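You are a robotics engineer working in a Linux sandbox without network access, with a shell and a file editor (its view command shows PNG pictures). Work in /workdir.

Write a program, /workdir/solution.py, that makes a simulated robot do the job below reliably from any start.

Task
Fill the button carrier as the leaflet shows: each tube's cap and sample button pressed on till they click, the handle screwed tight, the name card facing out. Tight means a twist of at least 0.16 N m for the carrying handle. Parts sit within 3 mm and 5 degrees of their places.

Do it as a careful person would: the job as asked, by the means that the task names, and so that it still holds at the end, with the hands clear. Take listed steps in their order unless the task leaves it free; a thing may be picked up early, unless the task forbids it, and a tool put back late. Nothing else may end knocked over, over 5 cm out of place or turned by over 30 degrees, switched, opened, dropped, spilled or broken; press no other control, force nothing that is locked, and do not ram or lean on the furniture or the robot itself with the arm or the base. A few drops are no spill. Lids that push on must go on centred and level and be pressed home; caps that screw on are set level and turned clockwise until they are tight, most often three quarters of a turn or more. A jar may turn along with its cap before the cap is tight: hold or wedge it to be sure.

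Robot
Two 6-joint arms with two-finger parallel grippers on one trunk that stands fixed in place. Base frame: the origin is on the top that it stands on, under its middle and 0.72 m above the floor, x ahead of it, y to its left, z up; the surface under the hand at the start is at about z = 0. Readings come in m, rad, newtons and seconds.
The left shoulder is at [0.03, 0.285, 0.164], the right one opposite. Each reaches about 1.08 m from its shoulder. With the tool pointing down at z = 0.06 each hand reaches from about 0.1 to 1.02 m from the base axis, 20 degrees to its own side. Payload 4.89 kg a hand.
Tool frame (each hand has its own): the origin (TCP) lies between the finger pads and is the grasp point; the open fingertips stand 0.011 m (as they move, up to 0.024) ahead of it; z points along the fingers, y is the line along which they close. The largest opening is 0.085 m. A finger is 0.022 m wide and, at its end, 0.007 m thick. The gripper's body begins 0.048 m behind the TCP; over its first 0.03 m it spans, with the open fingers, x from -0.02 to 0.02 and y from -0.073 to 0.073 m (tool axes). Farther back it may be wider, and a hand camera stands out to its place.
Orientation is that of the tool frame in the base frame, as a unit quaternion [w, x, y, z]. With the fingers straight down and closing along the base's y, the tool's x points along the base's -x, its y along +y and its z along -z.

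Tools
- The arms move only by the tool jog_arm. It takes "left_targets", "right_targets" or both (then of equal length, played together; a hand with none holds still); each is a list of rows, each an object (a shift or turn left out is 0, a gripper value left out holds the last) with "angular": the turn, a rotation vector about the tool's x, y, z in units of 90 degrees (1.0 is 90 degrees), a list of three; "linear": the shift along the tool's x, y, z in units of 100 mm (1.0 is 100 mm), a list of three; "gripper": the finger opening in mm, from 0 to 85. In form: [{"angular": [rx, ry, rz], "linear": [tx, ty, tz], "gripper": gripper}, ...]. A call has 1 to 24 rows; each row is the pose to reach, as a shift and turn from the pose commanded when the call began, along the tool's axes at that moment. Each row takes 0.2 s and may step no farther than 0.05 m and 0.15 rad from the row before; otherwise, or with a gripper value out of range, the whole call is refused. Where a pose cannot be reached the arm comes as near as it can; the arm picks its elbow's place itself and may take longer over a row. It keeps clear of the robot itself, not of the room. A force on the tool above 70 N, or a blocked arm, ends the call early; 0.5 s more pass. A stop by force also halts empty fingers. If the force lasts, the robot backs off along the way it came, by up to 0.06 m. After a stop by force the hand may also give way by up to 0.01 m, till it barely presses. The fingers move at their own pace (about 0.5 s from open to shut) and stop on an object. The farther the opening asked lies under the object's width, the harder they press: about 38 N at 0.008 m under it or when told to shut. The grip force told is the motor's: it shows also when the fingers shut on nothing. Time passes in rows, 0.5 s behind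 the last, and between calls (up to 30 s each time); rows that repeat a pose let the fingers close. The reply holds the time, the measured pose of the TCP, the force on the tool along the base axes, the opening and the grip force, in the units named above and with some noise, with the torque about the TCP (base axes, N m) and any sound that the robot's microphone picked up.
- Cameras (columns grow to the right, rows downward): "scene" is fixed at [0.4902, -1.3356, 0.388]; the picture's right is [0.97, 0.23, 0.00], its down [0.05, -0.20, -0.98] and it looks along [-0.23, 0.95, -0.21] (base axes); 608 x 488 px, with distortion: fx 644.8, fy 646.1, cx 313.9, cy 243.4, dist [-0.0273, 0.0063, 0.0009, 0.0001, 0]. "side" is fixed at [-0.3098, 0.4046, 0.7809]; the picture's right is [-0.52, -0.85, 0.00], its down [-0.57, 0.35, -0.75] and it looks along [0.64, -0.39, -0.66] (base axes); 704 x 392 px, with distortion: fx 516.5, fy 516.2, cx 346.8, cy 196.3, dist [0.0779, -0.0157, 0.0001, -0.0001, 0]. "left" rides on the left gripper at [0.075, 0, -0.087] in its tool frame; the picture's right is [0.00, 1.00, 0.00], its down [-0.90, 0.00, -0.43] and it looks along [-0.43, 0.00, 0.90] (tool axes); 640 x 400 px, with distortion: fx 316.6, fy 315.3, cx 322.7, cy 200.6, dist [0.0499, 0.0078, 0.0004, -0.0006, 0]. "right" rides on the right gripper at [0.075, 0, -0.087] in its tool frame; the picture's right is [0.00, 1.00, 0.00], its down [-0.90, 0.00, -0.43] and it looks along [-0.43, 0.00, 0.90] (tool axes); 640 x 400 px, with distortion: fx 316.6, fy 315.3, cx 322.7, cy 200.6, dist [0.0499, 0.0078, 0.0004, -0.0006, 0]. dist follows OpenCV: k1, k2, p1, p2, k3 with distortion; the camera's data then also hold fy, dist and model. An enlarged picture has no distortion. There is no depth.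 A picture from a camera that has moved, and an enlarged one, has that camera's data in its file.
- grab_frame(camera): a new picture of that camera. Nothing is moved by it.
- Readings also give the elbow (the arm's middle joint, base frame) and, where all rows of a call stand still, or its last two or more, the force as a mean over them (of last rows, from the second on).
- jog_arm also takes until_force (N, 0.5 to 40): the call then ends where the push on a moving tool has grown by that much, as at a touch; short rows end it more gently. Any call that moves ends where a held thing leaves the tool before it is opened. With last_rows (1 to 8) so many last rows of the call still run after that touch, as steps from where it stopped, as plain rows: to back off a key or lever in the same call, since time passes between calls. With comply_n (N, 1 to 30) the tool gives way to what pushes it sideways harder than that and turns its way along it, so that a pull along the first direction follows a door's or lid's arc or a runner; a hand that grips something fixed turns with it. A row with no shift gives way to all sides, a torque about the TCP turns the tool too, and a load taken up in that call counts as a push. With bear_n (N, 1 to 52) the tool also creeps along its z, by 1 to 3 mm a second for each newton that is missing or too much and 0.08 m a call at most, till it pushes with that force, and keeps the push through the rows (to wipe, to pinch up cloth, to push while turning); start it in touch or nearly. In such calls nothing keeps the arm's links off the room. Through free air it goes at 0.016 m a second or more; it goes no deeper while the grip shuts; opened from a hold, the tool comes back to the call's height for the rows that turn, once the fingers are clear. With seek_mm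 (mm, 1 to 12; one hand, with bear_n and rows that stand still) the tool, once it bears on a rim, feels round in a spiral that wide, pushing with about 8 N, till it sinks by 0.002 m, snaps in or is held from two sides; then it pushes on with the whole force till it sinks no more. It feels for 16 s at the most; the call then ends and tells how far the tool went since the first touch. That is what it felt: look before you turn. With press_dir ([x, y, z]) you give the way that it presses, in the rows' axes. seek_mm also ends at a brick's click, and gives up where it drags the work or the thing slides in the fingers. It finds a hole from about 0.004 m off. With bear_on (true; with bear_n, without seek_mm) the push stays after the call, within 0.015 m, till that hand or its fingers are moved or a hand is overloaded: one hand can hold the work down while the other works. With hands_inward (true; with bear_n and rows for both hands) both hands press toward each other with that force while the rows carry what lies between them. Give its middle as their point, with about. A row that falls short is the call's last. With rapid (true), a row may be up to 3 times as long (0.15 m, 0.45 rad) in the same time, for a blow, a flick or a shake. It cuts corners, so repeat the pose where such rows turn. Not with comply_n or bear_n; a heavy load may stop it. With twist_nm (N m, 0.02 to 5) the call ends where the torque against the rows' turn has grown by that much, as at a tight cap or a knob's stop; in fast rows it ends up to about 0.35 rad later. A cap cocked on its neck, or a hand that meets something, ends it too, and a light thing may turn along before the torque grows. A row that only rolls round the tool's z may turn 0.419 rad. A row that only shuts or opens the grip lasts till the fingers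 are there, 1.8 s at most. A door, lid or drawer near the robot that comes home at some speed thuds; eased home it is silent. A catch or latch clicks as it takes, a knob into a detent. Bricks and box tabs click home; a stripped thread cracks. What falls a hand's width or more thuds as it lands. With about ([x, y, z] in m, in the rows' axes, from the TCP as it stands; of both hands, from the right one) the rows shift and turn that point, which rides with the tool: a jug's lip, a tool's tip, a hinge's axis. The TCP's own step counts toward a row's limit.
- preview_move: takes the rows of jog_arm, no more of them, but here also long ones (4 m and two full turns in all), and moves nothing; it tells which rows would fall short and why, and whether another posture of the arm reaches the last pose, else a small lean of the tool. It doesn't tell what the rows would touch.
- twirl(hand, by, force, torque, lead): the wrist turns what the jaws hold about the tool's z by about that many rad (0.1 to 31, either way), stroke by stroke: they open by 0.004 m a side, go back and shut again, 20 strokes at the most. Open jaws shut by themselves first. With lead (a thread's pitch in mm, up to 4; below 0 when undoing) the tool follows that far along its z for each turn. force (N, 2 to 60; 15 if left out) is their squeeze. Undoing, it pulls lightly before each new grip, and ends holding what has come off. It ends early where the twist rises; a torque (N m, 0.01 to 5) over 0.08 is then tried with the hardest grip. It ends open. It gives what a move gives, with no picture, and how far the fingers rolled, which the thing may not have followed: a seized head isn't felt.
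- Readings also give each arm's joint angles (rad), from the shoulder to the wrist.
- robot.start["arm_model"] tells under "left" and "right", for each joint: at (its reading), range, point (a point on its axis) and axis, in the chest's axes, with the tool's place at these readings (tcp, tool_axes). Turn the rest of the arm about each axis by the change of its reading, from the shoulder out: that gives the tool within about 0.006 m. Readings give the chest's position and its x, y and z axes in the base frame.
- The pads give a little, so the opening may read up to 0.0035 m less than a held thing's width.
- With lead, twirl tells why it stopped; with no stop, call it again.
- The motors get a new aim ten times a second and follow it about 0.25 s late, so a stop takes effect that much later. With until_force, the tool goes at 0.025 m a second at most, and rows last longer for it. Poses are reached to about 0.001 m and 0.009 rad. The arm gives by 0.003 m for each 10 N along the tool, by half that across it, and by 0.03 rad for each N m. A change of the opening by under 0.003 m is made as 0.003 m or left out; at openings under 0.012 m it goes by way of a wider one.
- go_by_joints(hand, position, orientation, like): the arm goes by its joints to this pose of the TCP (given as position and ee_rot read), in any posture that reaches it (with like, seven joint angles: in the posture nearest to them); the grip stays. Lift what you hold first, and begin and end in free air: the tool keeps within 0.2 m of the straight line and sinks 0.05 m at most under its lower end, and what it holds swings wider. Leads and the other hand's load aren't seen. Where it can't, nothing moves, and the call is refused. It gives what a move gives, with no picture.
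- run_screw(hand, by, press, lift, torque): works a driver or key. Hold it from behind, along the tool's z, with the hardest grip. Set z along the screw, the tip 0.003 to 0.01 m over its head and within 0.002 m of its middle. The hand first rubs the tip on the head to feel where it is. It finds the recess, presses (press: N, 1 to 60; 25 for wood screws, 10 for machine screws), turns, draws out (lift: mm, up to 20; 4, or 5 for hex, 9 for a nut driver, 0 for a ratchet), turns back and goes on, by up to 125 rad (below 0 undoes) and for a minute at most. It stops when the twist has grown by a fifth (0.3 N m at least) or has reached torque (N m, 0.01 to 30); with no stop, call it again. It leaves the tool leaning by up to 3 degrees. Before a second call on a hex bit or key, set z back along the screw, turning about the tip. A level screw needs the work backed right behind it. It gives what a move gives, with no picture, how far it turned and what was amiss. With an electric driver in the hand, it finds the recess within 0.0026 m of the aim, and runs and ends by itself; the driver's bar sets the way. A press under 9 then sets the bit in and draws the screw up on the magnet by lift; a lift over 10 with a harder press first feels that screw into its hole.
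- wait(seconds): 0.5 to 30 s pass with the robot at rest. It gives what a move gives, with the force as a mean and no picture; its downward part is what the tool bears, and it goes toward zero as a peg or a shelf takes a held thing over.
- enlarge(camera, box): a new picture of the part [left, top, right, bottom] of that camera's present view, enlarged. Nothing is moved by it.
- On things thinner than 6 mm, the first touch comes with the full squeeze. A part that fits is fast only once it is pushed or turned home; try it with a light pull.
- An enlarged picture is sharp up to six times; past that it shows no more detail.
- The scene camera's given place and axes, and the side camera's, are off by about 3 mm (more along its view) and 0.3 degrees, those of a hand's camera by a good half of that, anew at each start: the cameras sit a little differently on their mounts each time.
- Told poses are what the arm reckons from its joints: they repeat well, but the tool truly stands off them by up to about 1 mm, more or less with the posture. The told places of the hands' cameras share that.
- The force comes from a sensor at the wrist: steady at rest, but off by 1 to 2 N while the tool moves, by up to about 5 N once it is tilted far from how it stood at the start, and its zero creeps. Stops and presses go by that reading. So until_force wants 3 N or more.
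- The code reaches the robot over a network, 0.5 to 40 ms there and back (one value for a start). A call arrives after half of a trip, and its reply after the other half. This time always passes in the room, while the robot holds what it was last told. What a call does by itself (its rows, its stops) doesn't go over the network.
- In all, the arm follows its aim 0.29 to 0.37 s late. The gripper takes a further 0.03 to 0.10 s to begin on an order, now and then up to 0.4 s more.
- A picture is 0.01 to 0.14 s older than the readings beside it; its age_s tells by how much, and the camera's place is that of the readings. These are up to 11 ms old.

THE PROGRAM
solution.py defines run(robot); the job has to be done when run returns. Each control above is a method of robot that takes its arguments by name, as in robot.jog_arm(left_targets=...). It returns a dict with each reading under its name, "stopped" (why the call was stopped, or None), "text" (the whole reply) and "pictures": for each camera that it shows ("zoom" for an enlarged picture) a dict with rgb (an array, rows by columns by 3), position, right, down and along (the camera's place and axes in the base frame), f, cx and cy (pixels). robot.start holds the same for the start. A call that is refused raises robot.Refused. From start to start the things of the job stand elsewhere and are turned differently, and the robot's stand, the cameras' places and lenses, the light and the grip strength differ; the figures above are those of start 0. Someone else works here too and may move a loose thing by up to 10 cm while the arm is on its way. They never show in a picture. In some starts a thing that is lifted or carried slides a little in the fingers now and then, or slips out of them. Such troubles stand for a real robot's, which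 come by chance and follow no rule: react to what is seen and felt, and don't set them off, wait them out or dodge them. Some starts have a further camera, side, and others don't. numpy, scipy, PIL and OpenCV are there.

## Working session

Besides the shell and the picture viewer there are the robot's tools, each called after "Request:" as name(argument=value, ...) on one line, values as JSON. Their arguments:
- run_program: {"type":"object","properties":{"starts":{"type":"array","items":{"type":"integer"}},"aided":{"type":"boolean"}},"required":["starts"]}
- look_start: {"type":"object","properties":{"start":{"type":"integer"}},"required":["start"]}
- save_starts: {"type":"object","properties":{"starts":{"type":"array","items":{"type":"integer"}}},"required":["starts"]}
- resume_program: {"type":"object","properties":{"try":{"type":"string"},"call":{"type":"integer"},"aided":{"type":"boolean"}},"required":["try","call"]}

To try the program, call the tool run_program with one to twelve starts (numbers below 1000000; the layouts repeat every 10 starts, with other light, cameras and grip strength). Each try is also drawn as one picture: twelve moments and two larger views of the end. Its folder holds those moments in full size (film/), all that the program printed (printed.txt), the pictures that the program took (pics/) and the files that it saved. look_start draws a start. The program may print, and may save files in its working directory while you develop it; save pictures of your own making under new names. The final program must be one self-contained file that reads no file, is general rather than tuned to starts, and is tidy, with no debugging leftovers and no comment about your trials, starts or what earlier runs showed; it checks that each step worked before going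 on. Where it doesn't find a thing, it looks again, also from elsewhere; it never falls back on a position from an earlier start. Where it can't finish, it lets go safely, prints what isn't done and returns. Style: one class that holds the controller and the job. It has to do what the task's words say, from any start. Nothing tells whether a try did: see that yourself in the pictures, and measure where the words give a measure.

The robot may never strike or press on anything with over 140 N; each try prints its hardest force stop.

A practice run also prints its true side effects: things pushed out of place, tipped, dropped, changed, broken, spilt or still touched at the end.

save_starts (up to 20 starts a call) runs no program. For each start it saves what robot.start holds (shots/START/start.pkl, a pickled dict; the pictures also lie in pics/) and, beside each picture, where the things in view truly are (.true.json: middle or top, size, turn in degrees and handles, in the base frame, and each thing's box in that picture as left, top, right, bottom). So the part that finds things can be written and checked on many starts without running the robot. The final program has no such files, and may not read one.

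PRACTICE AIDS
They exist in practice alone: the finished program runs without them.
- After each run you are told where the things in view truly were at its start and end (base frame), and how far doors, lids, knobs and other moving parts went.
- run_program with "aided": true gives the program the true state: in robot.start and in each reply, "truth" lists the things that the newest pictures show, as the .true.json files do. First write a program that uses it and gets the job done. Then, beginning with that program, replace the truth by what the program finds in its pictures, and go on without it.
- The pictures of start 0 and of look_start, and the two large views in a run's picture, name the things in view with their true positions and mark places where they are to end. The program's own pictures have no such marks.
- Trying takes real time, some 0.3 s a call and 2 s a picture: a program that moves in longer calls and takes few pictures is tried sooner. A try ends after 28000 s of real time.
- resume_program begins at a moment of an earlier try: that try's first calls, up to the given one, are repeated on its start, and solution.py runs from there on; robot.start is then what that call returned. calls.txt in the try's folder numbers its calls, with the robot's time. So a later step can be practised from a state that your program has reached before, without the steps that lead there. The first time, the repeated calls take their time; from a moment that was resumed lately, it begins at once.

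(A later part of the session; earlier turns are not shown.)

```bash
cd /workdir; cat src/40_parts.py src/50_motion.py
```

```text
# ---------------------------------------------------------------- holding the parts

HOLDER = np.array([-0.083, 0.0, 0.0])
# A part's width, the opening that takes it, the opening that lets it go, how deep under its top it is gripped, how far the
# fingertips reach past that point, the height of its top in the carrier, and that height while its place is looked at.
HOLD = {
    "tube": SimpleNamespace(width=0.029, open=0.045, loose=0.045, depth=0.016, inset=0.016, seated=0.103, hover=0.15),
    "cap": SimpleNamespace(width=0.037, open=0.053, loose=0.053, depth=0.0085, inset=0.0075, seated=0.11, hover=0.175),
    "button": SimpleNamespace(width=0.023, open=0.039, loose=0.039, depth=0.003, inset=0.0065, seated=0.1172, hover=0.18),
    "handle": SimpleNamespace(width=0.032, open=0.048, loose=0.048, depth=0.011, inset=0.013, seated=0.17, hover=0.215),
    "card": SimpleNamespace(width=0.002, open=0.013, loose=0.006, depth=0.007, inset=0.006, seated=0.059, hover=0.1)}
# For a fallen part: how deep under its top it can be gripped, how far the fingers may reach under that point,
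# and the tilts in degrees at which it can be put down, the most useful first.
FALLEN = {"tube": SimpleNamespace(depths=(0.016, 0.048, 0.08), reaches=(0.01,), rests=(0, 90)),
          "cap": SimpleNamespace(depths=(0.0095,), reaches=(0.008, 0.014), rests=(0, 90, 180)),
          "button": SimpleNamespace(depths=(0.0038,), reaches=(0.003, 0.007), rests=(30, 60, 70, 90, 180)),
          "handle": SimpleNamespace(depths=(0.012,), reaches=(0.01,), rests=(90,)),
          "card": SimpleNamespace(depths=(), reaches=(), rests=(0,))}
LIFT, SQUEEZE, RACK_TOP = 0.05, 0.007, 0.018
LEVELS = np.array([-0.026, -0.016, -0.008, 0, 0.01, 0.02, 0.032, 0.046, 0.062, 0.08, 0.1, 0.115, 0.13, 0.17])
YAWS = [turn(Z, yaw) for yaw in np.radians(np.arange(0, 360, 15))]


def part_solids(kind, top, axes):
    if kind == "card":
        return [solid(top - CARD_HALF[2] * axes[:, 2], CARD_HALF, axes=axes)]
    shape = ROUND[kind]
    pieces = [(shape.radius, 0.024), (0.0075, shape.height)] if kind == "handle" else [(shape.radius, shape.height)]
    return [solid(top - length / 2 * axes[:, 2], (0, 0, length / 2), radius, axes=axes) for radius, length in pieces]


def stand_solids(kind, top, axes):
    """What a part stands in at the start."""
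    if kind == "card":
        return [solid(at(top, 0.011), (0.006, 0.046, 0.011), axes=axes),
                solid(at(top + PLATE_AT * axes[:, 1], 0), (*PLATE_HALF, PLATE_TOP), axes=axes)]
    return {"tube": [solid(at(top, 0), (0.033, 0.033, RACK_TOP), axes=axes)], "cap": [], "handle": [upright(top, 0.018, 0.035)],
            "button": [solid(at(top, 0), (0.023, 0.018, 0.008), axes=axes), upright(top, 0.007, 0.018)]}[kind]


def part_balls(kind):
    """A part as balls (x, y, z, radius) from the middle of its top."""
    ring = [axes[:2, 0] for axes in YAWS[::3]]
    return np.array({
        "tube": [(0, 0, -d, 0.0145) for d in np.linspace(0.012, 0.08, 7)] + [(*(0.0095 * v), -0.09, 0.005) for v in ring],
        "cap": [(*(0.0135 * v), -d, 0.005) for v in ring for d in (0.005, 0.014)],
        "button": [(*(0.0085 * v), -0.003, 0.003) for v in ring] + [(0, 0, -0.009, 0.004)],
        "handle": [(0, 0, -0.012, 0.017)] + [(0, 0, -d, 0.0075) for d in np.linspace(0.03, 0.134, 10)],
        "card": [(0, y, -d, 0.002) for y in np.linspace(-0.04, 0.04, 8) for d in (0.002, 0.025, 0.048)]}[kind])


def grasps(kind):
    """Ways to hold a part that let it be set in its place, the best first.

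    Each has a cost, the TCP and the tool's axes from the middle of the part's top, and the way up.
    """
    hold, ways = HOLD[kind], []
    if kind == "card":
        # The card is held near an end, so that the gripper's knuckles pass between two caps.
        choices = [(yaw, tilt, (0.034 * end - 0.0008 * tilt * np.sign(yaw)) * Y, hold.inset)
                   for yaw, tilt, end in itertools.product((90, -90), (0, 3, -3, 6, -6, 9, -9, 12, -12), (1, -1))]
        choices = [choice for choice in choices if norm(choice[2]) < 0.04]
    else:
        choices = [(0, tilt, back * np.sign(tilt) * X, hold.inset) for tilt in (0, 12, -12, 24, -24, 36, -36, 45, -45)
                   for back in ((0, 0.005) if kind == "cap" and tilt else (0,))]
        choices += [(0, tilt, 0 * X, 0.006) for tilt in (46, -46, 55, -55) if kind == "handle"]
    for yaw, tilt, aside, inset in choices:
        axes = pointing_down(*np.radians([yaw, tilt]))
        raised = 0.008 * abs(axes[2, 0]) * (kind in ("cap", "button"))
        tcp = aside + (raised - hold.depth) * Z - (tip_of(hold.width) - inset) * axes[:, 2]
        cost = abs(tilt) / 30 + (kind != "card") * (0.3 * (tilt < 0) + 80 * norm(aside))
        ways.append(SimpleNamespace(cost=cost, tcp=tcp, axes=axes, up=-axes[:, 2] if kind == "cap" else Z))
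    return sorted(ways, key=lambda way: way.cost)


def makeshift_grasps(part):
    """Ways to take a fallen round part as it lies, with the lowest edge of the fingers under the point that they grip."""
    ways, balls = [], gripper_balls(HOLD[part.kind].open)
    for axes, tilt, depth, reach in itertools.product((part.axes, part.axes @ YAWS[12]), np.radians(np.arange(-60, 61, 15)),
                                                      FALLEN[part.kind].depths, FALLEN[part.kind].reaches):
        tool = pointing_down(np.arctan2(-axes[0, 1], axes[1, 1]), tilt)
        tcp = tool @ [0.011 * np.clip(tilt / 0.4, -1, 1), 0, -tip_of(HOLD[part.kind].width)] - reach * Z - depth * axes[:, 2]
        if np.all(distance_to(tcp + balls[:, :3] @ tool.T, part_solids(part.kind, 0 * Z, axes)) > balls[:, 3] + 0.003):
            ways.append(SimpleNamespace(cost=0.5 * abs(tilt) + 0.005 / reach + 5 * depth, tcp=tcp @ axes, axes=axes.T @ tool, up=Z))
    return sorted(ways, key=lambda way: way.cost)


def tool_for(grasp, top, axes):
    """The pose of the tool when a part that is held so has this pose."""
    return top + axes @ grasp.tcp, axes @ grasp.axes


TIGHT = 0.16
COLOURED = ("tube", "cap", "button")
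# For setting a part in: from how far over its place it goes slowly, the force that ends its way, how near it then is,
# and at how many of the spots round its place it is tried.
ENTRY = {"tube": (0.028, 12, 0.014, 9), "cap": (0.018, 6, 0.0035, 9), "button": (0.012, 5, 0.005, 9),
         "handle": (0.02, 6, 0.009, 25), "card": (0.018, 3, 0.006, 9)}
TRIES = sorted(grid_on(np.zeros(3), 2, 1).reshape(-1, 3) * [0.002, 0.0016, 0], key=norm)
# Where each kind of thing is looked for at first: the middle and the half sizes of an area.
ZONES = {"tube": (np.array([0.3, 0.28, 0]), 0.28), "cap": (np.array([0.17, -0.28, 0]), (0.19, 0.25)),
         "button": (np.array([0.25, -0.3, 0]), (0.15, 0.28)), "handle": (np.array([0.1, 0.2, 0]), 0.25),
         "card": (np.array([0.1, 0.28, 0]), 0.2), "carrier": (np.array([0.2, 0, 0]), 0.15), "leaflet": (np.array([0.36, -0.33, 0]), 0.2)}
# Where the hands' cameras stand for the first look round, and the tools' tilt there in degrees.
POSTS = {"right": [((0.3, -0.25, 0.48), 18), ((0.2, 0.0, 0.5), 35), ((0.26, -0.36, 0.48), 20)],
         "left": [((0.54, 0.26, 0.45), 50), ((0.33, 0.2, 0.46), 25)]}
# The part of the table on which a fallen thing is looked for, and the places that are looked at for it.
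TABLE = solid((0.2, 0, 0), (0.42, 0.65, 0.01))
LOOKOUTS = [np.array([x, y, 0]) for x, y in ((0.25, 0), (0.3, 0.3), (0.22, -0.28), (0.02, -0.18), (0.02, 0.2), (0.48, 0.05), (0.3, -0.5))]


# ---------------------------------------------------------------- the controller and the job

class CarrierJob:
    def __init__(self, robot):
        self.robot = robot
        self.state = robot.start
        self.random = np.random.default_rng(0)
        self.things = {}
        self.parts = {(kind, colour): SimpleNamespace(kind=kind, colour=colour, name=f"{colour or ''} {kind}".strip(), top=None,
                                                      axes=np.eye(3), home=None, face=-1, not_at=[], doubted=False,
                                                      fallen=False, placed=False, done=False)
                      for kind in HOLD for colour in (COLOURS if kind in COLOURED else [None])}
        self.carrier = None
        self.layout = None
        self.clicked = False
        self.wall = 0.58
        self.floor = 0.17
        self.held = {hand: None for hand in HANDS}
        self.barred = {hand: [] for hand in HANDS}
        self.gains = {hand: np.ones(3) for hand in HANDS}
        self.correction = {hand: np.zeros(6) for hand in HANDS}
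        self.cameras = {}
        for hand in HANDS:
            view, (tcp, axes) = make_view(robot.start["pictures"][hand]), self.pose(hand)
            view.eye, view.axes = (view.eye - tcp) @ axes, axes.T @ view.axes
            self.cameras[hand] = view

    # -- readings

    def call(self, control, **arguments):
        reply = getattr(self.robot, control)(**arguments)
        if "left_position" in reply:
            self.state = reply
        self.clicked |= any(sound in str(reply.get("heard")) for sound in ("snap", "click"))
        return reply

    def pose(self, hand):
        w, x, y, z = self.state[hand + "_ee_rot"]
        return np.array(self.state[hand + "_position"]), Rotation.from_quat([x, y, z, w]).as_matrix()

    def joints(self, hand):
        return np.delete(self.state[hand + "_joint angles"], 2)

    def width(self, hand):
        return self.state[hand + "_grip_width"]

    def force(self, hand):
        return np.array(self.state[hand + "_ft_force"])

    # -- keeping clear

    def obstacles(self, ignore=()):
        return [s for name, solids in self.things.items() if name not in ignore for s in solids]

    def shoulder_room(self, hand, swings):
        """The least room that the shoulder has on its way from here to each of these angles."""
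        now = self.joints(hand)[0]
        steps = now + np.arange(-120, 121) * 0.04
        centres, radii = link_balls(forward(hand, np.c_[steps, np.zeros((len(steps), 5))])[2][1:2], 0.02)
        room = (distance_to(centres, self.obstacles(["leaflet"])) - radii).min(1) - 0.002
        room = np.where(room >= room[120] - 0.001, np.maximum(room, 0.001), room)
        return np.interp(swings, steps, np.r_[np.minimum.accumulate(room[120::-1])[:0:-1], np.minimum.accumulate(room[120:])])

    def spare(self, hand, q, width=None, loaded=True, ignore=(), others=None):
        """For rows of joint angles: the room left beyond the least that has to be kept.

        There is a row of results for each posture of the other arm in others, if that is given.
        """
        q = np.atleast_2d(q)
        postures = [self.joints(OTHER[hand])] if others is None else others
        result = np.full((len(postures), len(q)), -1.0)
        good = joints_allowed(np.nan_to_num(q, nan=9))
        if good.any():
            tcp, axes, links = forward(hand, q[good])
            load = self.held[hand].balls if loaded and self.held[hand] else np.empty((0, 4))
            balls = np.vstack([load, gripper_balls(self.width(hand) if width is None else width)])
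            tool = tcp[:, None] + balls[:, :3] @ axes.transpose(0, 2, 1)
            arm, arm_radii = link_balls(links[2:])
            wrist, wrist_radii = link_balls(links[5:])
            body, radii = np.concatenate([tool, arm], 1), np.r_[balls[:, 3], arm_radii + 0.002]
            front, front_radii = np.concatenate([tool, wrist], 1), np.r_[balls[:, 3], wrist_radii]
            gaps = [distance_to(body, self.obstacles(ignore)) - radii - 0.002,
                    distance_to(body, POST) - radii - 0.006 * (np.arange(len(radii)) >= len(load)),
                    distance_to(front, FEET) - front_radii,
                    self.wall - body[..., 1] - radii - 0.012,
                    4 * (front[..., 2] - front_radii - self.floor),
                    link_distance(tool, links[4]) - balls[:, 3] - 0.03]
            gaps += [link_distance(front, link) - front_radii - keep for link, keep in zip(links, (0.03, 0.038, 0.037))]
            gaps += [np.abs(q[good] - posture) @ LEVER[:, None] - 0.05 for posture in self.barred[hand]]
            own, keep = np.min([g.min(1) for g in gaps], 0), np.where(np.arange(len(radii)) < len(balls), 0.016, 0.026)
            for row, posture in zip(result, postures):
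                row[good] = np.minimum(own, (distance_to(body, arm_solids(OTHER[hand], posture)) - radii - keep).min(1))
            result[:, good] = np.where(self.shoulder_room(hand, q[good, 0]) > 0, result[:, good], -1)
        return result[0] if others is None else result

    def route(self, hand, goal, keep):
        """Joint angles from here to goal with clear straight stretches between them, or None."""
        ends = np.array([self.joints(hand), goal])
        at_ends = self.spare(hand, ends)
        if at_ends[1] < 0:
            return None

        def clear(a, b):
            q = np.linspace(a, b, int(np.abs(b - a) @ LEVER / 0.015) + 2)
            away = np.abs(q[:, None] - ends) @ LEVER
            return np.all(self.spare(hand, q) >= np.minimum(keep, (at_ends - 0.001 + 0.05 * away).min(1)))

        if clear(*ends):
            return ends
        tcp, axes, _ = forward(hand, ends)
        outward = unit((tcp - FOOT * MIRROR[hand]) * [1, 1, 0])
        near = np.vstack([inverse(hand, tcp + up * Z + out * outward - back * axes[:, :, 2], axes)
                          for up in (0.0, 0.05, 0.1, 0.2) for out, back in ((0, 0), (0.05, 0), (0.12, 0), (0, 0.06))])
        loose = self.random.uniform([ends[:, 0].min() - 0.5, -0.8, 0.6, 0, 0, 0], [ends[:, 0].max() + 0.5, 0.6, 2.3, 0, 0, 0], (300, 6))
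        mix = ends[0] + self.random.random((len(loose), 1)) * (ends[1] - ends[0])
        loose[:, 3] = loose[:, 1] + loose[:, 2] - (mix[:, 1] + mix[:, 2] - mix[:, 3])
        loose[:, 4:] = mix[:, 4:]
        near, loose = near[self.spare(hand, near) > keep / 2], loose[self.spare(hand, loose) > keep + 0.01]
        nodes = np.vstack([ends, near, loose[:40]])
        cost = norm((nodes[:, None] - nodes) * LEVER, axis=-1) + 0.05
        checked = set()
        for _ in range(200):
            length, before = dijkstra(cost, indices=0, return_predecessors=True)
            if not np.isfinite(length[1]):
                return None
            path = [1]
            while path[0] != 0:
                path.insert(0, before[path[0]])
            for a, b in zip(path, path[1:]):
                if (a, b) not in checked and not clear(nodes[a], nodes[b]):
                    cost[a, b] = cost[b, a] = 0
                    break
                checked.add((a, b))
            else:
                return nodes[path]
        return None

    def low_way(self, hand, goal, up):
        """Poses that lift the held part just clear and bring it to goal low over bare table, where a fall does least harm."""
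        now, (tcp, tool), load, cell = self.joints(hand), self.pose(hand), self.held[hand].balls, 0.012
        rises = tcp + np.arange(0.006, LIFT, 0.002)[:, None] * up
        start, end = rises[np.argmax(self.spare(hand, inverse(hand, rises, tool)) > 0.004)], forward(hand, goal)[0][0]
        length, ahead = norm((end - start)[:2]), unit((end - start) * [1, 1, 0] + 1e-6 * X)
        angle = np.abs(goal - now).sum() + 1e-6
        count = int(max(length / cell, angle / 0.25)) + 1
        steps = np.arange(-7, count + 8)
        share = np.clip(steps / count, 0, 1)
        heights = np.sort(np.r_[start[2] + LEVELS, end[2]])
        points = (at(start, 0) + (share * length + (steps - share * count) * cell)[:, None, None, None] * ahead
                  + cell * np.arange(-10, 11)[:, None, None] * np.cross(Z, ahead) + heights[:, None] * Z)
        axes = forward(hand, now + share[:, None] * (goal - now))[1]
        room = np.array([self.spare(hand, inverse(hand, layer.reshape(-1, 3), a)).reshape(layer.shape[:2]) for layer, a in zip(points, axes)])
        first, last = (7, 10, np.searchsorted(heights, start[2])), (7 + count, 10, np.searchsorted(heights, end[2]))
        keep = np.minimum(0.005, np.min([max(room[c], 0) - 0.001 + 0.1 * norm(points - points[c], axis=-1) for c in (first, last)], 0))
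        fall = points[..., 2] + (load[:, :3] @ axes[:, 2].T - load[:, 3:]).min(0)[:, None, None]
        crowd = np.exp(-distance_to(points[:, :, :1] * [1, 1, 0], self.obstacles() + POST + FEET) / 0.03)
        risk = 1 + 50 * fall * (1 + 2 * crowd) + 1500 * np.maximum(0.015 - room, 0)
        cells = cheapest_way(points, np.where((room > keep) & (fall > 0.004), risk, np.inf), first, last)
        if cells is None:
            return None
        turned = np.r_[0, np.cumsum(Rotation.from_matrix(axes[1:] @ axes[:-1].transpose(0, 2, 1)).magnitude() + 1e-9)]
        rows = paced(np.vstack([np.r_[tcp, 0], np.c_[points[cells], turned[cells[0]]]]))
        axes = forward(hand, now + np.interp(rows[:, 3], turned, share)[:, None] * (goal - now))[1]
        return list(zip(rows[:, :3], axes))

    def parking(self, hand):
        """Where this arm is and where else it can wait."""
        return np.vstack([self.joints(hand), PARKED[self.spare(hand, PARKED, others=[PARKED[1]])[0] > 0.015]])

    # -- moving

    def jog(self, hand, poses, opening=None, **options):
        """One jog through poses given in the base frame; False if it is stopped or falls short."""
        tcp, axes = self.pose(hand)
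        rows = [{"linear": (10 * (p - tcp) @ axes).tolist(),
                 "angular": (Rotation.from_matrix(axes.T @ r).as_rotvec() * 2 / np.pi).tolist()} for p, r in poses]
        if opening is not None:
            rows = [dict(row, gripper=1000 * opening) for row in rows]
        reply = self.call("jog_arm", **{hand + "_targets": rows}, **options)
        if "out of reach" in reply["text"] and norm(self.pose(hand)[0] - poses[-1][0]) > 0.002:
            nearest = np.argmin([norm(p - self.pose(hand)[0]) for p, _ in poses])
            self.barred[hand] += [q for q in inverse(hand, *poses[min(nearest + 2, len(poses) - 1)]) if np.isfinite(q).all()]
            return False
        return not reply["stopped"]

    def follow(self, hand, poses, opening=None, **options):
        return all(self.jog(hand, poses[first:first + 22], opening, **options) for first in range(0, len(poses), 22))

    def slide(self, hand, goal, goal_axes=None, step=0.025, **options):
        """A straight move of the tool."""
        tcp, axes = self.pose(hand)
        spin = np.zeros(3) if goal_axes is None else Rotation.from_matrix(goal_axes @ axes.T).as_rotvec()
        count = int(1.5 * max(norm(goal - tcp) / step, norm(spin) / 0.12)) + 1
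        poses = [(tcp + t * (goal - tcp), turn(spin, t) @ axes) for t in eased(count)]
        return self.follow(hand, poses + poses[-1:], **options)

    def set_fingers(self, hand, opening):
        self.call("jog_arm", **{hand + "_targets": [{"gripper": 1000 * opening}] * 2})
        return self.width(hand)

    def travel(self, hand, path, opening=None):
        """Moves along a route."""
        rows = []
        for a, b in zip(path, path[1:]):
            tcp, axes, _ = forward(hand, np.linspace(a, b, 21))
            spin = Rotation.from_matrix(axes[1:] @ axes[:-1].transpose(0, 2, 1)).magnitude()
            count = int(30 * max(norm(np.diff(tcp, axis=0), axis=1).max() / 0.042, spin.max() / 0.125)) + 1
            rows += [a + t * (b - a) for t in eased(count)] + [b]
        tcp, axes, _ = forward(hand, np.array(rows))
        return self.follow(hand, list(zip(tcp, axes)), opening) and norm(self.pose(hand)[0] - tcp[-1]) < 0.01

    def go(self, hand, goal):
        for keep in (0.015, 0.004):
            path = self.route(hand, goal, keep)
            if path is not None:
                return self.travel(hand, path)
        return False

    def make_way(self, hand, q, **model):
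        """Moves the other arm aside, if need be, so that this one has room in all these postures."""
        other = OTHER[hand]
        places = self.parking(other)
        room = np.minimum(self.spare(hand, q, others=places, **model).min(1), 0.05)
        gap = [(distance_to(link_balls(forward(hand, q)[2][4:])[0], arm_solids(other, place))).min() for place in places]
        merit = room + 0.1 * np.minimum(gap, 0.22) - 0.002 * np.abs(places - places[0]) @ LEVER
        for i in np.argsort(-merit):
            if room[i] < 0:
                break
            if i == 0 or self.go(other, places[i]):
                return True
        return False

    # -- looking

    def snap(self, hand, box=None):
        if box is None:
            picture = self.call("grab_frame", camera=hand)["pictures"][hand]
        else:
            picture = self.call("enlarge", camera=hand, box=box)["pictures"]["zoom"]
        return corrected(make_view(picture, self.gains[hand]), self.correction[hand])

    def snap_at(self, hand, point, radius):
        """An enlarged picture of what lies within radius of the point."""
        tcp, axes = self.pose(hand)
        camera, point = self.cameras[hand], (point - tcp) @ axes
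        size = np.array(camera.rgb.shape[1::-1])
        depth = (point - camera.eye) @ camera.axes[:, 2]
        half = size / size[1] * np.clip(camera.lens[0, 0] * radius / depth, size[1] / 10, size[1] / 2)
        middle = np.clip(project(camera, point), half, size - half)
        return self.snap(hand, [int(round(v)) for v in np.r_[middle - half, middle + half]])

    def look_at(self, hand, target, distance, facing=-Z, spread=0.03, ignore=(), within=2.0):
        """Brings the hand's camera to where nothing hides the target; False if there is no such place."""
        axes = np.array([pointing_down(yaw, tilt) for yaw in np.radians(np.arange(0, 360, 15))
                         for tilt in np.radians(np.arange(-25, 60, 10))])
        sight = axes @ SIGHT
        eyes = target - distance * sight
        q = inverse(hand, eyes - axes @ CAMERA_AT, axes)
        spare = self.spare(hand, q)
        cost = 2 * norm(sight - facing, axis=1) + 0.5 * norm((q - self.joints(hand)) * LEVER, axis=1) + 10 * np.maximum(0.04 - spare, 0)
        corners = target + spread * np.array([X, -X, Y, -Y])
        lines = eyes[:, None, None] + np.linspace(0.05, 0.9, 20)[:, None, None] * (corners - eyes[:, None, None])
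        cost += 1.5 * (distance_to(lines, self.obstacles(ignore)).min(1) <= 0).mean(1)
        tried = 0
        for i in sorted(np.flatnonzero((spare > 0.012) & (norm(sight - facing, axis=1) < within)), key=lambda i: cost[i]):
            blinds = arm_solids(hand, q[i])[:7] + arm_solids(OTHER[hand], self.joints(OTHER[hand])) + POST
            if distance_to(lines[i], blinds).min() > 0.001:
                if self.go(hand, q[i]):
                    return True
                tried += 1
                if tried == 3:
                    break
        return False

    def stand_at(self, hand, eye, yaw, tilt):
        """Brings the hand's camera to this place; the angles are the tool's, in degrees."""
        axes = pointing_down(*np.radians([yaw, tilt]))
        q = inverse(hand, eye - axes @ CAMERA_AT, axes)[0]
        return self.spare(hand, q)[0] > 0.005 and self.go(hand, q)

    def calibrate(self, hand, shots):
        """Finds how the camera sits on its mount from pictures of the open fingers, given with the tool's poses."""
        def scene(shift):
            return [(corrected(view, np.r_[shift, 0, 0, 0]), finger_outline(*pose, 0.085)) for view, pose in shots]

        shift, share = fit_outlines(scene, np.zeros(3), black_edge, (0.005, 0.002, 0.0015))
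        if share > 0.5:
            self.correction[hand][:3] += shift
        return share > 0.5
```

```bash
cd /workdir; sed -n 1,340p src/60_job.py
```

```text
    # -- what is where

    def note(self, part, top, axes=np.eye(3)):
        part.top, part.axes = top, axes
        self.things[part.name] = part_solids(part.kind, top, axes)

    def note_carrier(self, place):
        self.carrier = place
        self.things["carrier"] = [solid(at(place, CARRIER_TOP / 2), np.r_[CARRIER_HALF, CARRIER_TOP / 2], axes=turn(Z, place[2]))]
        for part in self.parts.values():
            if part.placed:
                self.note(part, self.seat(part), turn(Z, place[2]))

    def seat(self, part):
        """Where the top of a part belongs."""
        offset = HOLES[self.layout.index(part.colour)] if part.colour else HOLDER * (part.kind == "card")
        return at(self.carrier, HOLD[part.kind].seated) + turn(Z, self.carrier[2]) @ offset

    def detect(self, part, view, near, half):
        """The pose in which the view shows a part that is still to be fitted, within half of near; or None."""
        if part.kind == "card":
            return find_card(view, near, half)
        tops = find_round(view, part.kind, part.colour, at(near, ROUND[part.kind].top), half)
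        wrong = part.not_at + [p.top for p in self.parts.values() if p.kind != part.kind and p.top is not None]
        tops = [top for top in tops if all(norm((top - other)[:2]) > 0.015 for other in wrong)]
        if part.kind == "tube":
            index = list(COLOURS).index(part.colour)
            votes = [label_votes(view, top) for top in tops]
            tops = [top for top, vote in zip(tops, votes) if vote[index] > max(0.35, np.delete(vote, index).max())]
        return (tops[0], np.eye(3)) if tops else None

    def take_in(self, view, parts):
        """Notes those of the parts that the view shows, and gives the others."""
        missing = []
        for part in parts:
            near, half = ZONES[part.kind] if part.top is None else (part.top, 0.13)
            pose = self.detect(part, view, near, half)
            if pose is None:
                missing.append(part)
            else:
                self.note(part, *pose)
                part.home = pose
        for part in parts:
            if part.home:
                self.note_stand(part)
        return missing

    def note_stand(self, part):
        """Notes a part's piece of what it stands in; a rack or a strip runs toward its nearest fellow."""
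        top, axes = part.home
        ways = [p.home[0] - top for p in self.parts.values() if p.kind == part.kind and p.home and p is not part]
        if ways:
            axes = turn(Z, np.arctan2(*min(ways, key=norm)[1::-1]))
        self.things[part.name + "'s stand"] = stand_solids(part.kind, top, axes)

    def nearest_hands(self, point):
        return sorted(HANDS, key=lambda hand: norm(self.pose(hand)[0] - point) + bool(self.held[hand]))

    def views_of(self, target, distance=0.38):
        """Pictures of a place from one side after another."""
        for facing, hand in itertools.product((-Z - 0.2 * X, -Z + 0.4 * Y, -Z - 0.4 * Y, -Z - 0.6 * X), self.nearest_hands(target)):
            if self.look_at(hand, target, distance, unit(facing)):
                yield self.snap(hand)

    def search(self, part):
        """Looks for a part round where it was last seen, and notes where its fellows are as well."""
        if part.kind == "card":
            return self.search_card(part)
        if not part.fallen:
            fellows = [p for p in self.parts.values()
                       if p.kind == part.kind and p.top is not None and not (p.placed or p.fallen or p is part)]
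            for view in self.views_of(at(ZONES[part.kind][0] if part.top is None else part.top, 0.03)):
                self.take_in(view, fellows)
                if not self.take_in(view, [part]):
                    return
        if part.top is None or not self.locate(part):
            raise RuntimeError(f"the {part.name} is not to be seen")

    def search_card(self, part):
        """Finds the card and its printed side, in its holder if it may have got there, else in its stand."""
        if part.fallen:
            if self.view_card(part, self.seat(part), turn(Z, self.carrier[2]), [-1]) or self.view_card(part, *part.home, (1, -1)):
                return
        for view in self.views_of(at(part.home[0] if part.home else ZONES["card"][0], 0.03)):
            if not self.take_in(view, [part]) and self.view_card(part, *part.home, (1, -1)):
                return
        raise RuntimeError("the card is not to be seen")

    def view_card(self, part, top, axes, sides):
        """Looks at the face of the card near a pose from these sides, and notes it; False if it doesn't show there."""
        middle, pictures = top - 0.02 * Z, 0
        for distance, aside, side in itertools.product((0.25, 0.36), (0, 0.55, -0.55), sides):
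            facing = unit(aside * axes[:, 1] - 0.6 * side * axes[:, 0] - Z)
            for hand in self.nearest_hands(middle):
                if pictures < 3 and self.look_at(hand, middle, distance, facing, ignore=[part.name], within=0.25):
                    view, pictures = self.snap_at(hand, middle, 0.065), pictures + 1
                    pose = fit_card(view, top, axes, (0.0, 0.15, -0.15))
                    if pose is not None:
                        self.note(part, *pose)
                        part.face = printed_side(view, *pose)
                        return True
                    break
        return False

    def close_views(self, part, point):
        """Enlarged pictures of where a part may lie, from three sides if there is room."""
        views, size = [], ROUND[part.kind].height
        for hand, axes in itertools.product(self.nearest_hands(point), YAWS[::8]):
            if len(views) < 3 and self.look_at(hand, point, 0.25 + 0.55 * size, unit(0.65 * axes[:, 0] - Z), 0.015, [part.name]):
                view = self.snap_at(hand, point, 0.05 + 0.7 * size)
                views += [view] * all(norm(view.eye - other.eye) > 0.07 for other in views)
        return views

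    def leads(self, part):
        """Points near which a fallen part may lie: under where it was last, then toward each unexplained patch of its colour."""
        yield at(part.top, 0.05)
        alike = [p.name for p in self.parts.values() if p.colour == part.colour and p is not part]
        known = [s for name in alike + ["leaflet"] + ["carrier"] * (part.kind == "handle") for s in self.things.get(name, [])] + FEET + POST
        known.append(solid(at(self.seat(self.parts["card", None]), 0.012), (0.007, 0.046, 0.012), axes=turn(Z, self.carrier[2])))
        for target in [at(part.top, 0.02)] * 3 + LOOKOUTS:
            for hand in self.nearest_hands(target):
                if self.look_at(hand, target, 0.42, unit(0.5 * turn(Z, 2 * np.pi * self.random.random()) @ X - Z)):
                    points = [ray[7] for ray in stray_rays(self.snap(hand), part)
                              if distance_to(ray, known).min() > 0.002 and distance_to(ray[0], [TABLE]) == 0]
                    yield from sorted(points, key=lambda point: norm(point - part.top))[:2]
                    break

    def raise_hands(self, height):
        for hand in HANDS:
            if self.pose(hand)[0][2] < height:
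                self.slide(hand, at(self.pose(hand)[0], height))

    def locate(self, part):
        """Finds a round part that has fallen, wherever and however it lies; False if it can't."""
        part.fallen, self.floor, tried = True, 0.13 + 0.4 * ROUND[part.kind].height, []
        taken = [s for p in self.parts.values() if p is not part for s in self.things.get(p.name, [])] + self.things["carrier"]
        taken += [upright(self.carrier, 0.09, 0.08)] * (part.kind == "handle")
        nests = [self.seat(part) + 0.003 * Z, part.home[0]]
        try:
            self.raise_hands(self.floor + 0.03)
            for point in self.leads(part):
                if sum(norm((point - other)[:2]) < 0.03 for other in tried) > 1:
                    continue
                tried.append(point)
                views = []
                for least in (0.25, 0.42):
                    views = (self.close_views(part, point) + views)[:3]
                    top, axes, score = fit_fallen(views, part, point, taken, nests) if len(views) > 1 else (point, DOWN, 0)
                    self.located = top, axes, score, len(views)
                    point = top - heart_depth(part.kind) * axes[:, 2]
                    if score < least:
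                        break
                else:
                    balls = part_balls(part.kind)
                    lowest = top[2] + (balls[:, :3] @ axes[2] - balls[:, 3]).min()
                    self.note(part, top - lowest * Z * (lowest < 0.003), axes)
                    return True
            self.things.pop(part.name, None)
            return False
        finally:
            self.floor = 0.0

    def search_carrier(self, first=()):
        near = ZONES["carrier"][0] if self.carrier is None else at(self.carrier, 0)
        for view in itertools.chain(first, self.views_of(near)):
            place = find_carrier(view, near, 0.15)
            if place is not None:
                if self.carrier is not None:
                    place[2] = self.carrier[2] + wrap(2 * (place[2] - self.carrier[2])) / 2
                return self.note_carrier(place)
        raise RuntimeError("the carrier is not to be seen")

    def tour(self, hand, posts):
        """Pictures from several posts, which also serve to calibrate the camera."""
        shots = [(self.snap(hand), self.pose(hand)) for eye, tilt in posts if self.stand_at(hand, np.array(eye), 0, tilt)]
        if not shots or not self.calibrate(hand, shots):
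            raise RuntimeError(f"the {hand} camera doesn't show the fingers where they should be")
        self.gains[hand] = white_balance([view for view, _ in shots])
        for view, _ in shots:
            view.rgb *= self.gains[hand]
        return [corrected(view, self.correction[hand]) for view, _ in shots]

    def read_leaflet(self, views):
        for view in itertools.chain(views, self.views_of(ZONES["leaflet"][0], 0.48)):
            found = find_leaflet(view)
            if found is None:
                continue
            foot, axes = found
            sheet = solid(foot + LEAFLET_HALF[0] * axes[:, 0], LEAFLET_HALF, rounding=0.003, axes=axes)
            behind = solid(at(foot + 2 * LEAFLET_HALF[0] * axes[:, 0], 0.13), (0.015, LEAFLET_HALF[1], 0.13), axes=axes @ turn(Y, np.pi / 2 - LEAFLET_LEAN))
            self.things["leaflet"] = [sheet, behind]
            self.layout = read_plan(view, foot + axes @ PLAN_AT, axes)
            if self.layout is None and self.look_at("right", foot + axes @ PLAN_AT, 0.4):
                self.layout = read_plan(self.snap_at("right", foot + axes @ PLAN_AT, 0.07), foot + axes @ PLAN_AT, axes)
            if self.layout:
                return
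        raise RuntimeError("the leaflet can't be read")

    def survey(self):
        """Finds everything from well above it."""
        self.things["leaflet"] = [solid((0.52, -0.35, 0.12), (0.18, 0.35, 0.15))]
        self.slide("right", at(self.pose("right")[0], 0.36))
        views = self.tour("right", POSTS["right"])
        for kind in ("button", "cap", "handle", "card"):
            missing = [part for part in self.parts.values() if part.kind == kind]
            for view in views:
                missing = self.take_in(view, missing)
        self.read_leaflet(views[::-1])
        self.search_carrier(views)
        if self.parts["handle", None].top is None:
            self.search(self.parts["handle", None])
        views = self.tour("left", POSTS["left"])
        self.wall = max(self.wall, *map(find_wall, views))
        missing = [part for part in self.parts.values() if part.top is None]
        for view in views:
            missing = self.take_in(view, missing)
        for part in missing:
            if part.top is None and part.kind != "card":
                self.search(part)
        self.floor = 0.0

    # -- picking up and carrying

    def goals(self, part):
        """The poses in which a part may be set in its place."""
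        turns = [turn(Z, self.carrier[2] + np.pi * (part.face > 0))] if part.kind == "card" else YAWS
        return [(self.seat(part), axes) for axes in turns]

    def options(self, hand, grasp, poses, rises, width, ignore, least=0.0):
        """For each pose of a part: the arm's joint angles with the tool raised so, and what its lack of room costs."""
        tcp, axes = map(np.array, zip(*(tool_for(grasp, *pose) for pose in poses)))
        q = np.array([inverse(hand, tcp + rise, axes) for rise in rises])
        places = self.parking(OTHER[hand])
        room = self.spare(hand, q.reshape(-1, 6), width, False, ignore, places).reshape(len(places), len(rises), -1).min(1).max(0)
        usable = (room > least) & (np.abs(q[0] - q[-1]).max(1) < 1)
        return q, np.where(usable, 60 * np.maximum(0.012 - room, 0), np.inf)

    def place_options(self, hand, grasp, part):
        hold = HOLD[part.kind]
        poses = self.goals(part)
        rises = np.linspace(0 * Z, (hold.hover - hold.seated) * Z, 4)
        below = [p.name for p in self.parts.values() if p.colour == part.colour and part.colour]
        q, cost = self.options(hand, grasp, poses, rises, hold.loose, [part.name] + below, -0.002 * (part.kind == "card"))
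        return poses, q, cost

    def rest_options(self, hand, grasp, part):
        """The same for putting a part down: a button on the empty rack, whose wood is kind to its pin, others on the bare table."""
        if part.kind == "card":
            return ([part.home], *self.options(hand, grasp, [part.home], (0 * Z, LIFT * Z), HOLD["card"].loose, [part.name, "card's stand"], -0.002))
        if part.kind == "button":
            holes = [p.home[0] for p in self.parts.values() if p.kind == "tube"]
            spots = [at((a + b) / 2, RACK_TOP) for a, b in itertools.combinations(holes, 2) if 0.085 < norm(a - b) < 0.11]
        else:
            points = grid_on(0.28 * X, (0.18, 0.42), 0.03).reshape(-1, 3)
            room = distance_to(points, self.obstacles([part.name]) + POST + FEET)
            spots = points[np.argsort(norm(points - part.top, axis=1) - 6 * np.minimum(room, 0.1))[:4]]
        balls, fingers, poses, ranks = part_balls(part.kind), gripper_balls(HOLD[part.kind].width), [], []
        fingers = fingers[fingers[:, 2] > -0.01]
        for (rank, rest), sign in itertools.product(enumerate(FALLEN[part.kind].rests), (1, -1)):
            lean = turn(Y, sign * np.radians(rest))
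            height = (balls[:, 3] - balls[:, :3] @ lean[2]).max()
            # Where the fingers reach lower than the part, it is let go a little over the surface.
            gap = max((fingers[:, 3] - (grasp.tcp + fingers[:, :3] @ grasp.axes.T) @ lean[2]).max() + 0.001 - height, 0)
            if (lean @ grasp.axes)[2, 2] < -0.3 and (sign > 0 or rest % 180) and gap < 0.008:
                offset = at(-(balls[:, :3] @ lean.T).mean(0), height + gap)
                poses += [(spot + yaw @ offset, yaw @ lean) for spot in spots for yaw in YAWS[::2]]
                ranks += [rank + 100 * gap] * (len(poses) - len(ranks))
        if not poses:
            return [None], np.full((1, 1, 6), np.nan), np.array([np.inf])
        q, cost = self.options(hand, grasp, poses, (0 * Z, LIFT * Z, 0.015 * Z), HOLD[part.kind].loose, [part.name], -0.002)
        return poses, q, cost + 2 * np.array(ranks)

    def best_plan(self, part, ways, targets):
        """Chooses the hand and the grasp that have the most room at both ends of the way; None if none has room."""
        starts = [(part.top, part.axes @ axes) for axes in (YAWS[:1] if part.kind == "card" else YAWS)]
        best = SimpleNamespace(cost=np.inf)
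        for grasp, hand in itertools.product(ways, HANDS):
            if best.cost < grasp.cost + 0.4 and hand == HANDS[0]:
                break
            ups = np.array([axes @ grasp.up if axes[2, 2] > 0.99 else Z for _, axes in starts])
            pick, pick_cost = self.options(hand, grasp, starts, np.linspace(0 * ups, LIFT * ups, 4), HOLD[part.kind].open,
                                           [part.name], -0.002 * (part.kind == "card"))
            pick_cost += [6 * abs(axes[2] @ grasp.axes[:, 1]) for _, axes in starts]
            if np.isfinite(pick_cost).any():
                _, place, place_cost = targets(hand, grasp, part)
                moves = 0.3 * np.abs(pick[-1][:, None] - place[-1]) @ LEVER + 0.15 * (np.abs(pick[-1] - self.joints(hand)) @ LEVER)[:, None]
                cost = np.nan_to_num(grasp.cost + pick_cost[:, None] + place_cost + moves, nan=np.inf, posinf=np.inf)
                i, k = np.unravel_index(cost.argmin(), cost.shape)
                if cost[i, k] < best.cost:
                    best = SimpleNamespace(cost=cost[i, k], hand=hand, grasp=grasp, spin=YAWS[i], up=ups[i], direct=targets == self.place_options,
                                           postures=np.vstack([place[-1, k], pick[:, i]]))
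        return best if best.cost < np.inf else None

    def plan(self, part):
        """How to bring a part to its place or, failing that, to where it lies better."""
        plan = self.best_plan(part, grasps(part.kind), self.place_options) or self.best_plan(part, makeshift_grasps(part), self.rest_options)
        if plan is None:
            raise RuntimeError(f"no hand has room for the {part.name}")
        return plan

    def spot(self, hand, part):
        """The exact pose of a part that is near the hand and near where it was noted; or None."""
        if part.kind == "card":
            # From here the card shows only edge on, so its earlier measure stands unless it has moved.
            pose = fit_card(self.snap_at(hand, part.top, 0.08), part.top, part.axes)
            return (part.top, part.axes) if pose and abs((pose[0] - part.top) @ part.axes[:, 0]) < 0.004 else None
        if part.fallen:
            top = refit_fallen(self.snap_at(hand, part.top - heart_depth(part.kind) * part.axes[:, 2], 0.05), part)
        else:
            view = self.snap_at(hand, part.top, 0.05)
            pose = self.detect(part, view, part.top, 0.025)
            top = pose and fit_round(view, part.kind, pose[0])
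        return None if top is None else (top, part.axes)

    def approach(self, part):
        """Brings a hand over a part, wherever that is by then."""
        for _ in range(5):
            plan = self.plan(part)
            hand, opening = plan.hand, HOLD[part.kind].open
            if abs(self.width(hand) - opening) > 0.003:
                self.set_fingers(hand, opening)
            if not (self.make_way(hand, plan.postures, ignore=[part.name]) and self.go(hand, plan.postures[-1])):
                self.barred[hand].append(plan.postures[-1])
                continue
            expected, pose = part.top, self.spot(hand, part)
            if pose is None:
                self.search(part)
                if norm(part.top - expected) < 0.006 and (part.fallen or part.kind == "card"):
                    return plan
                if norm(part.top - expected) < 0.006:
                    part.not_at += [part.top] * part.doubted
                    part.doubted = True
                continue
            self.note(part, *pose)
            if norm(part.top - expected) < 0.008:
                return plan
        raise RuntimeError(f"no hand gets to the {part.name}")

    def pick(self, part):
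```

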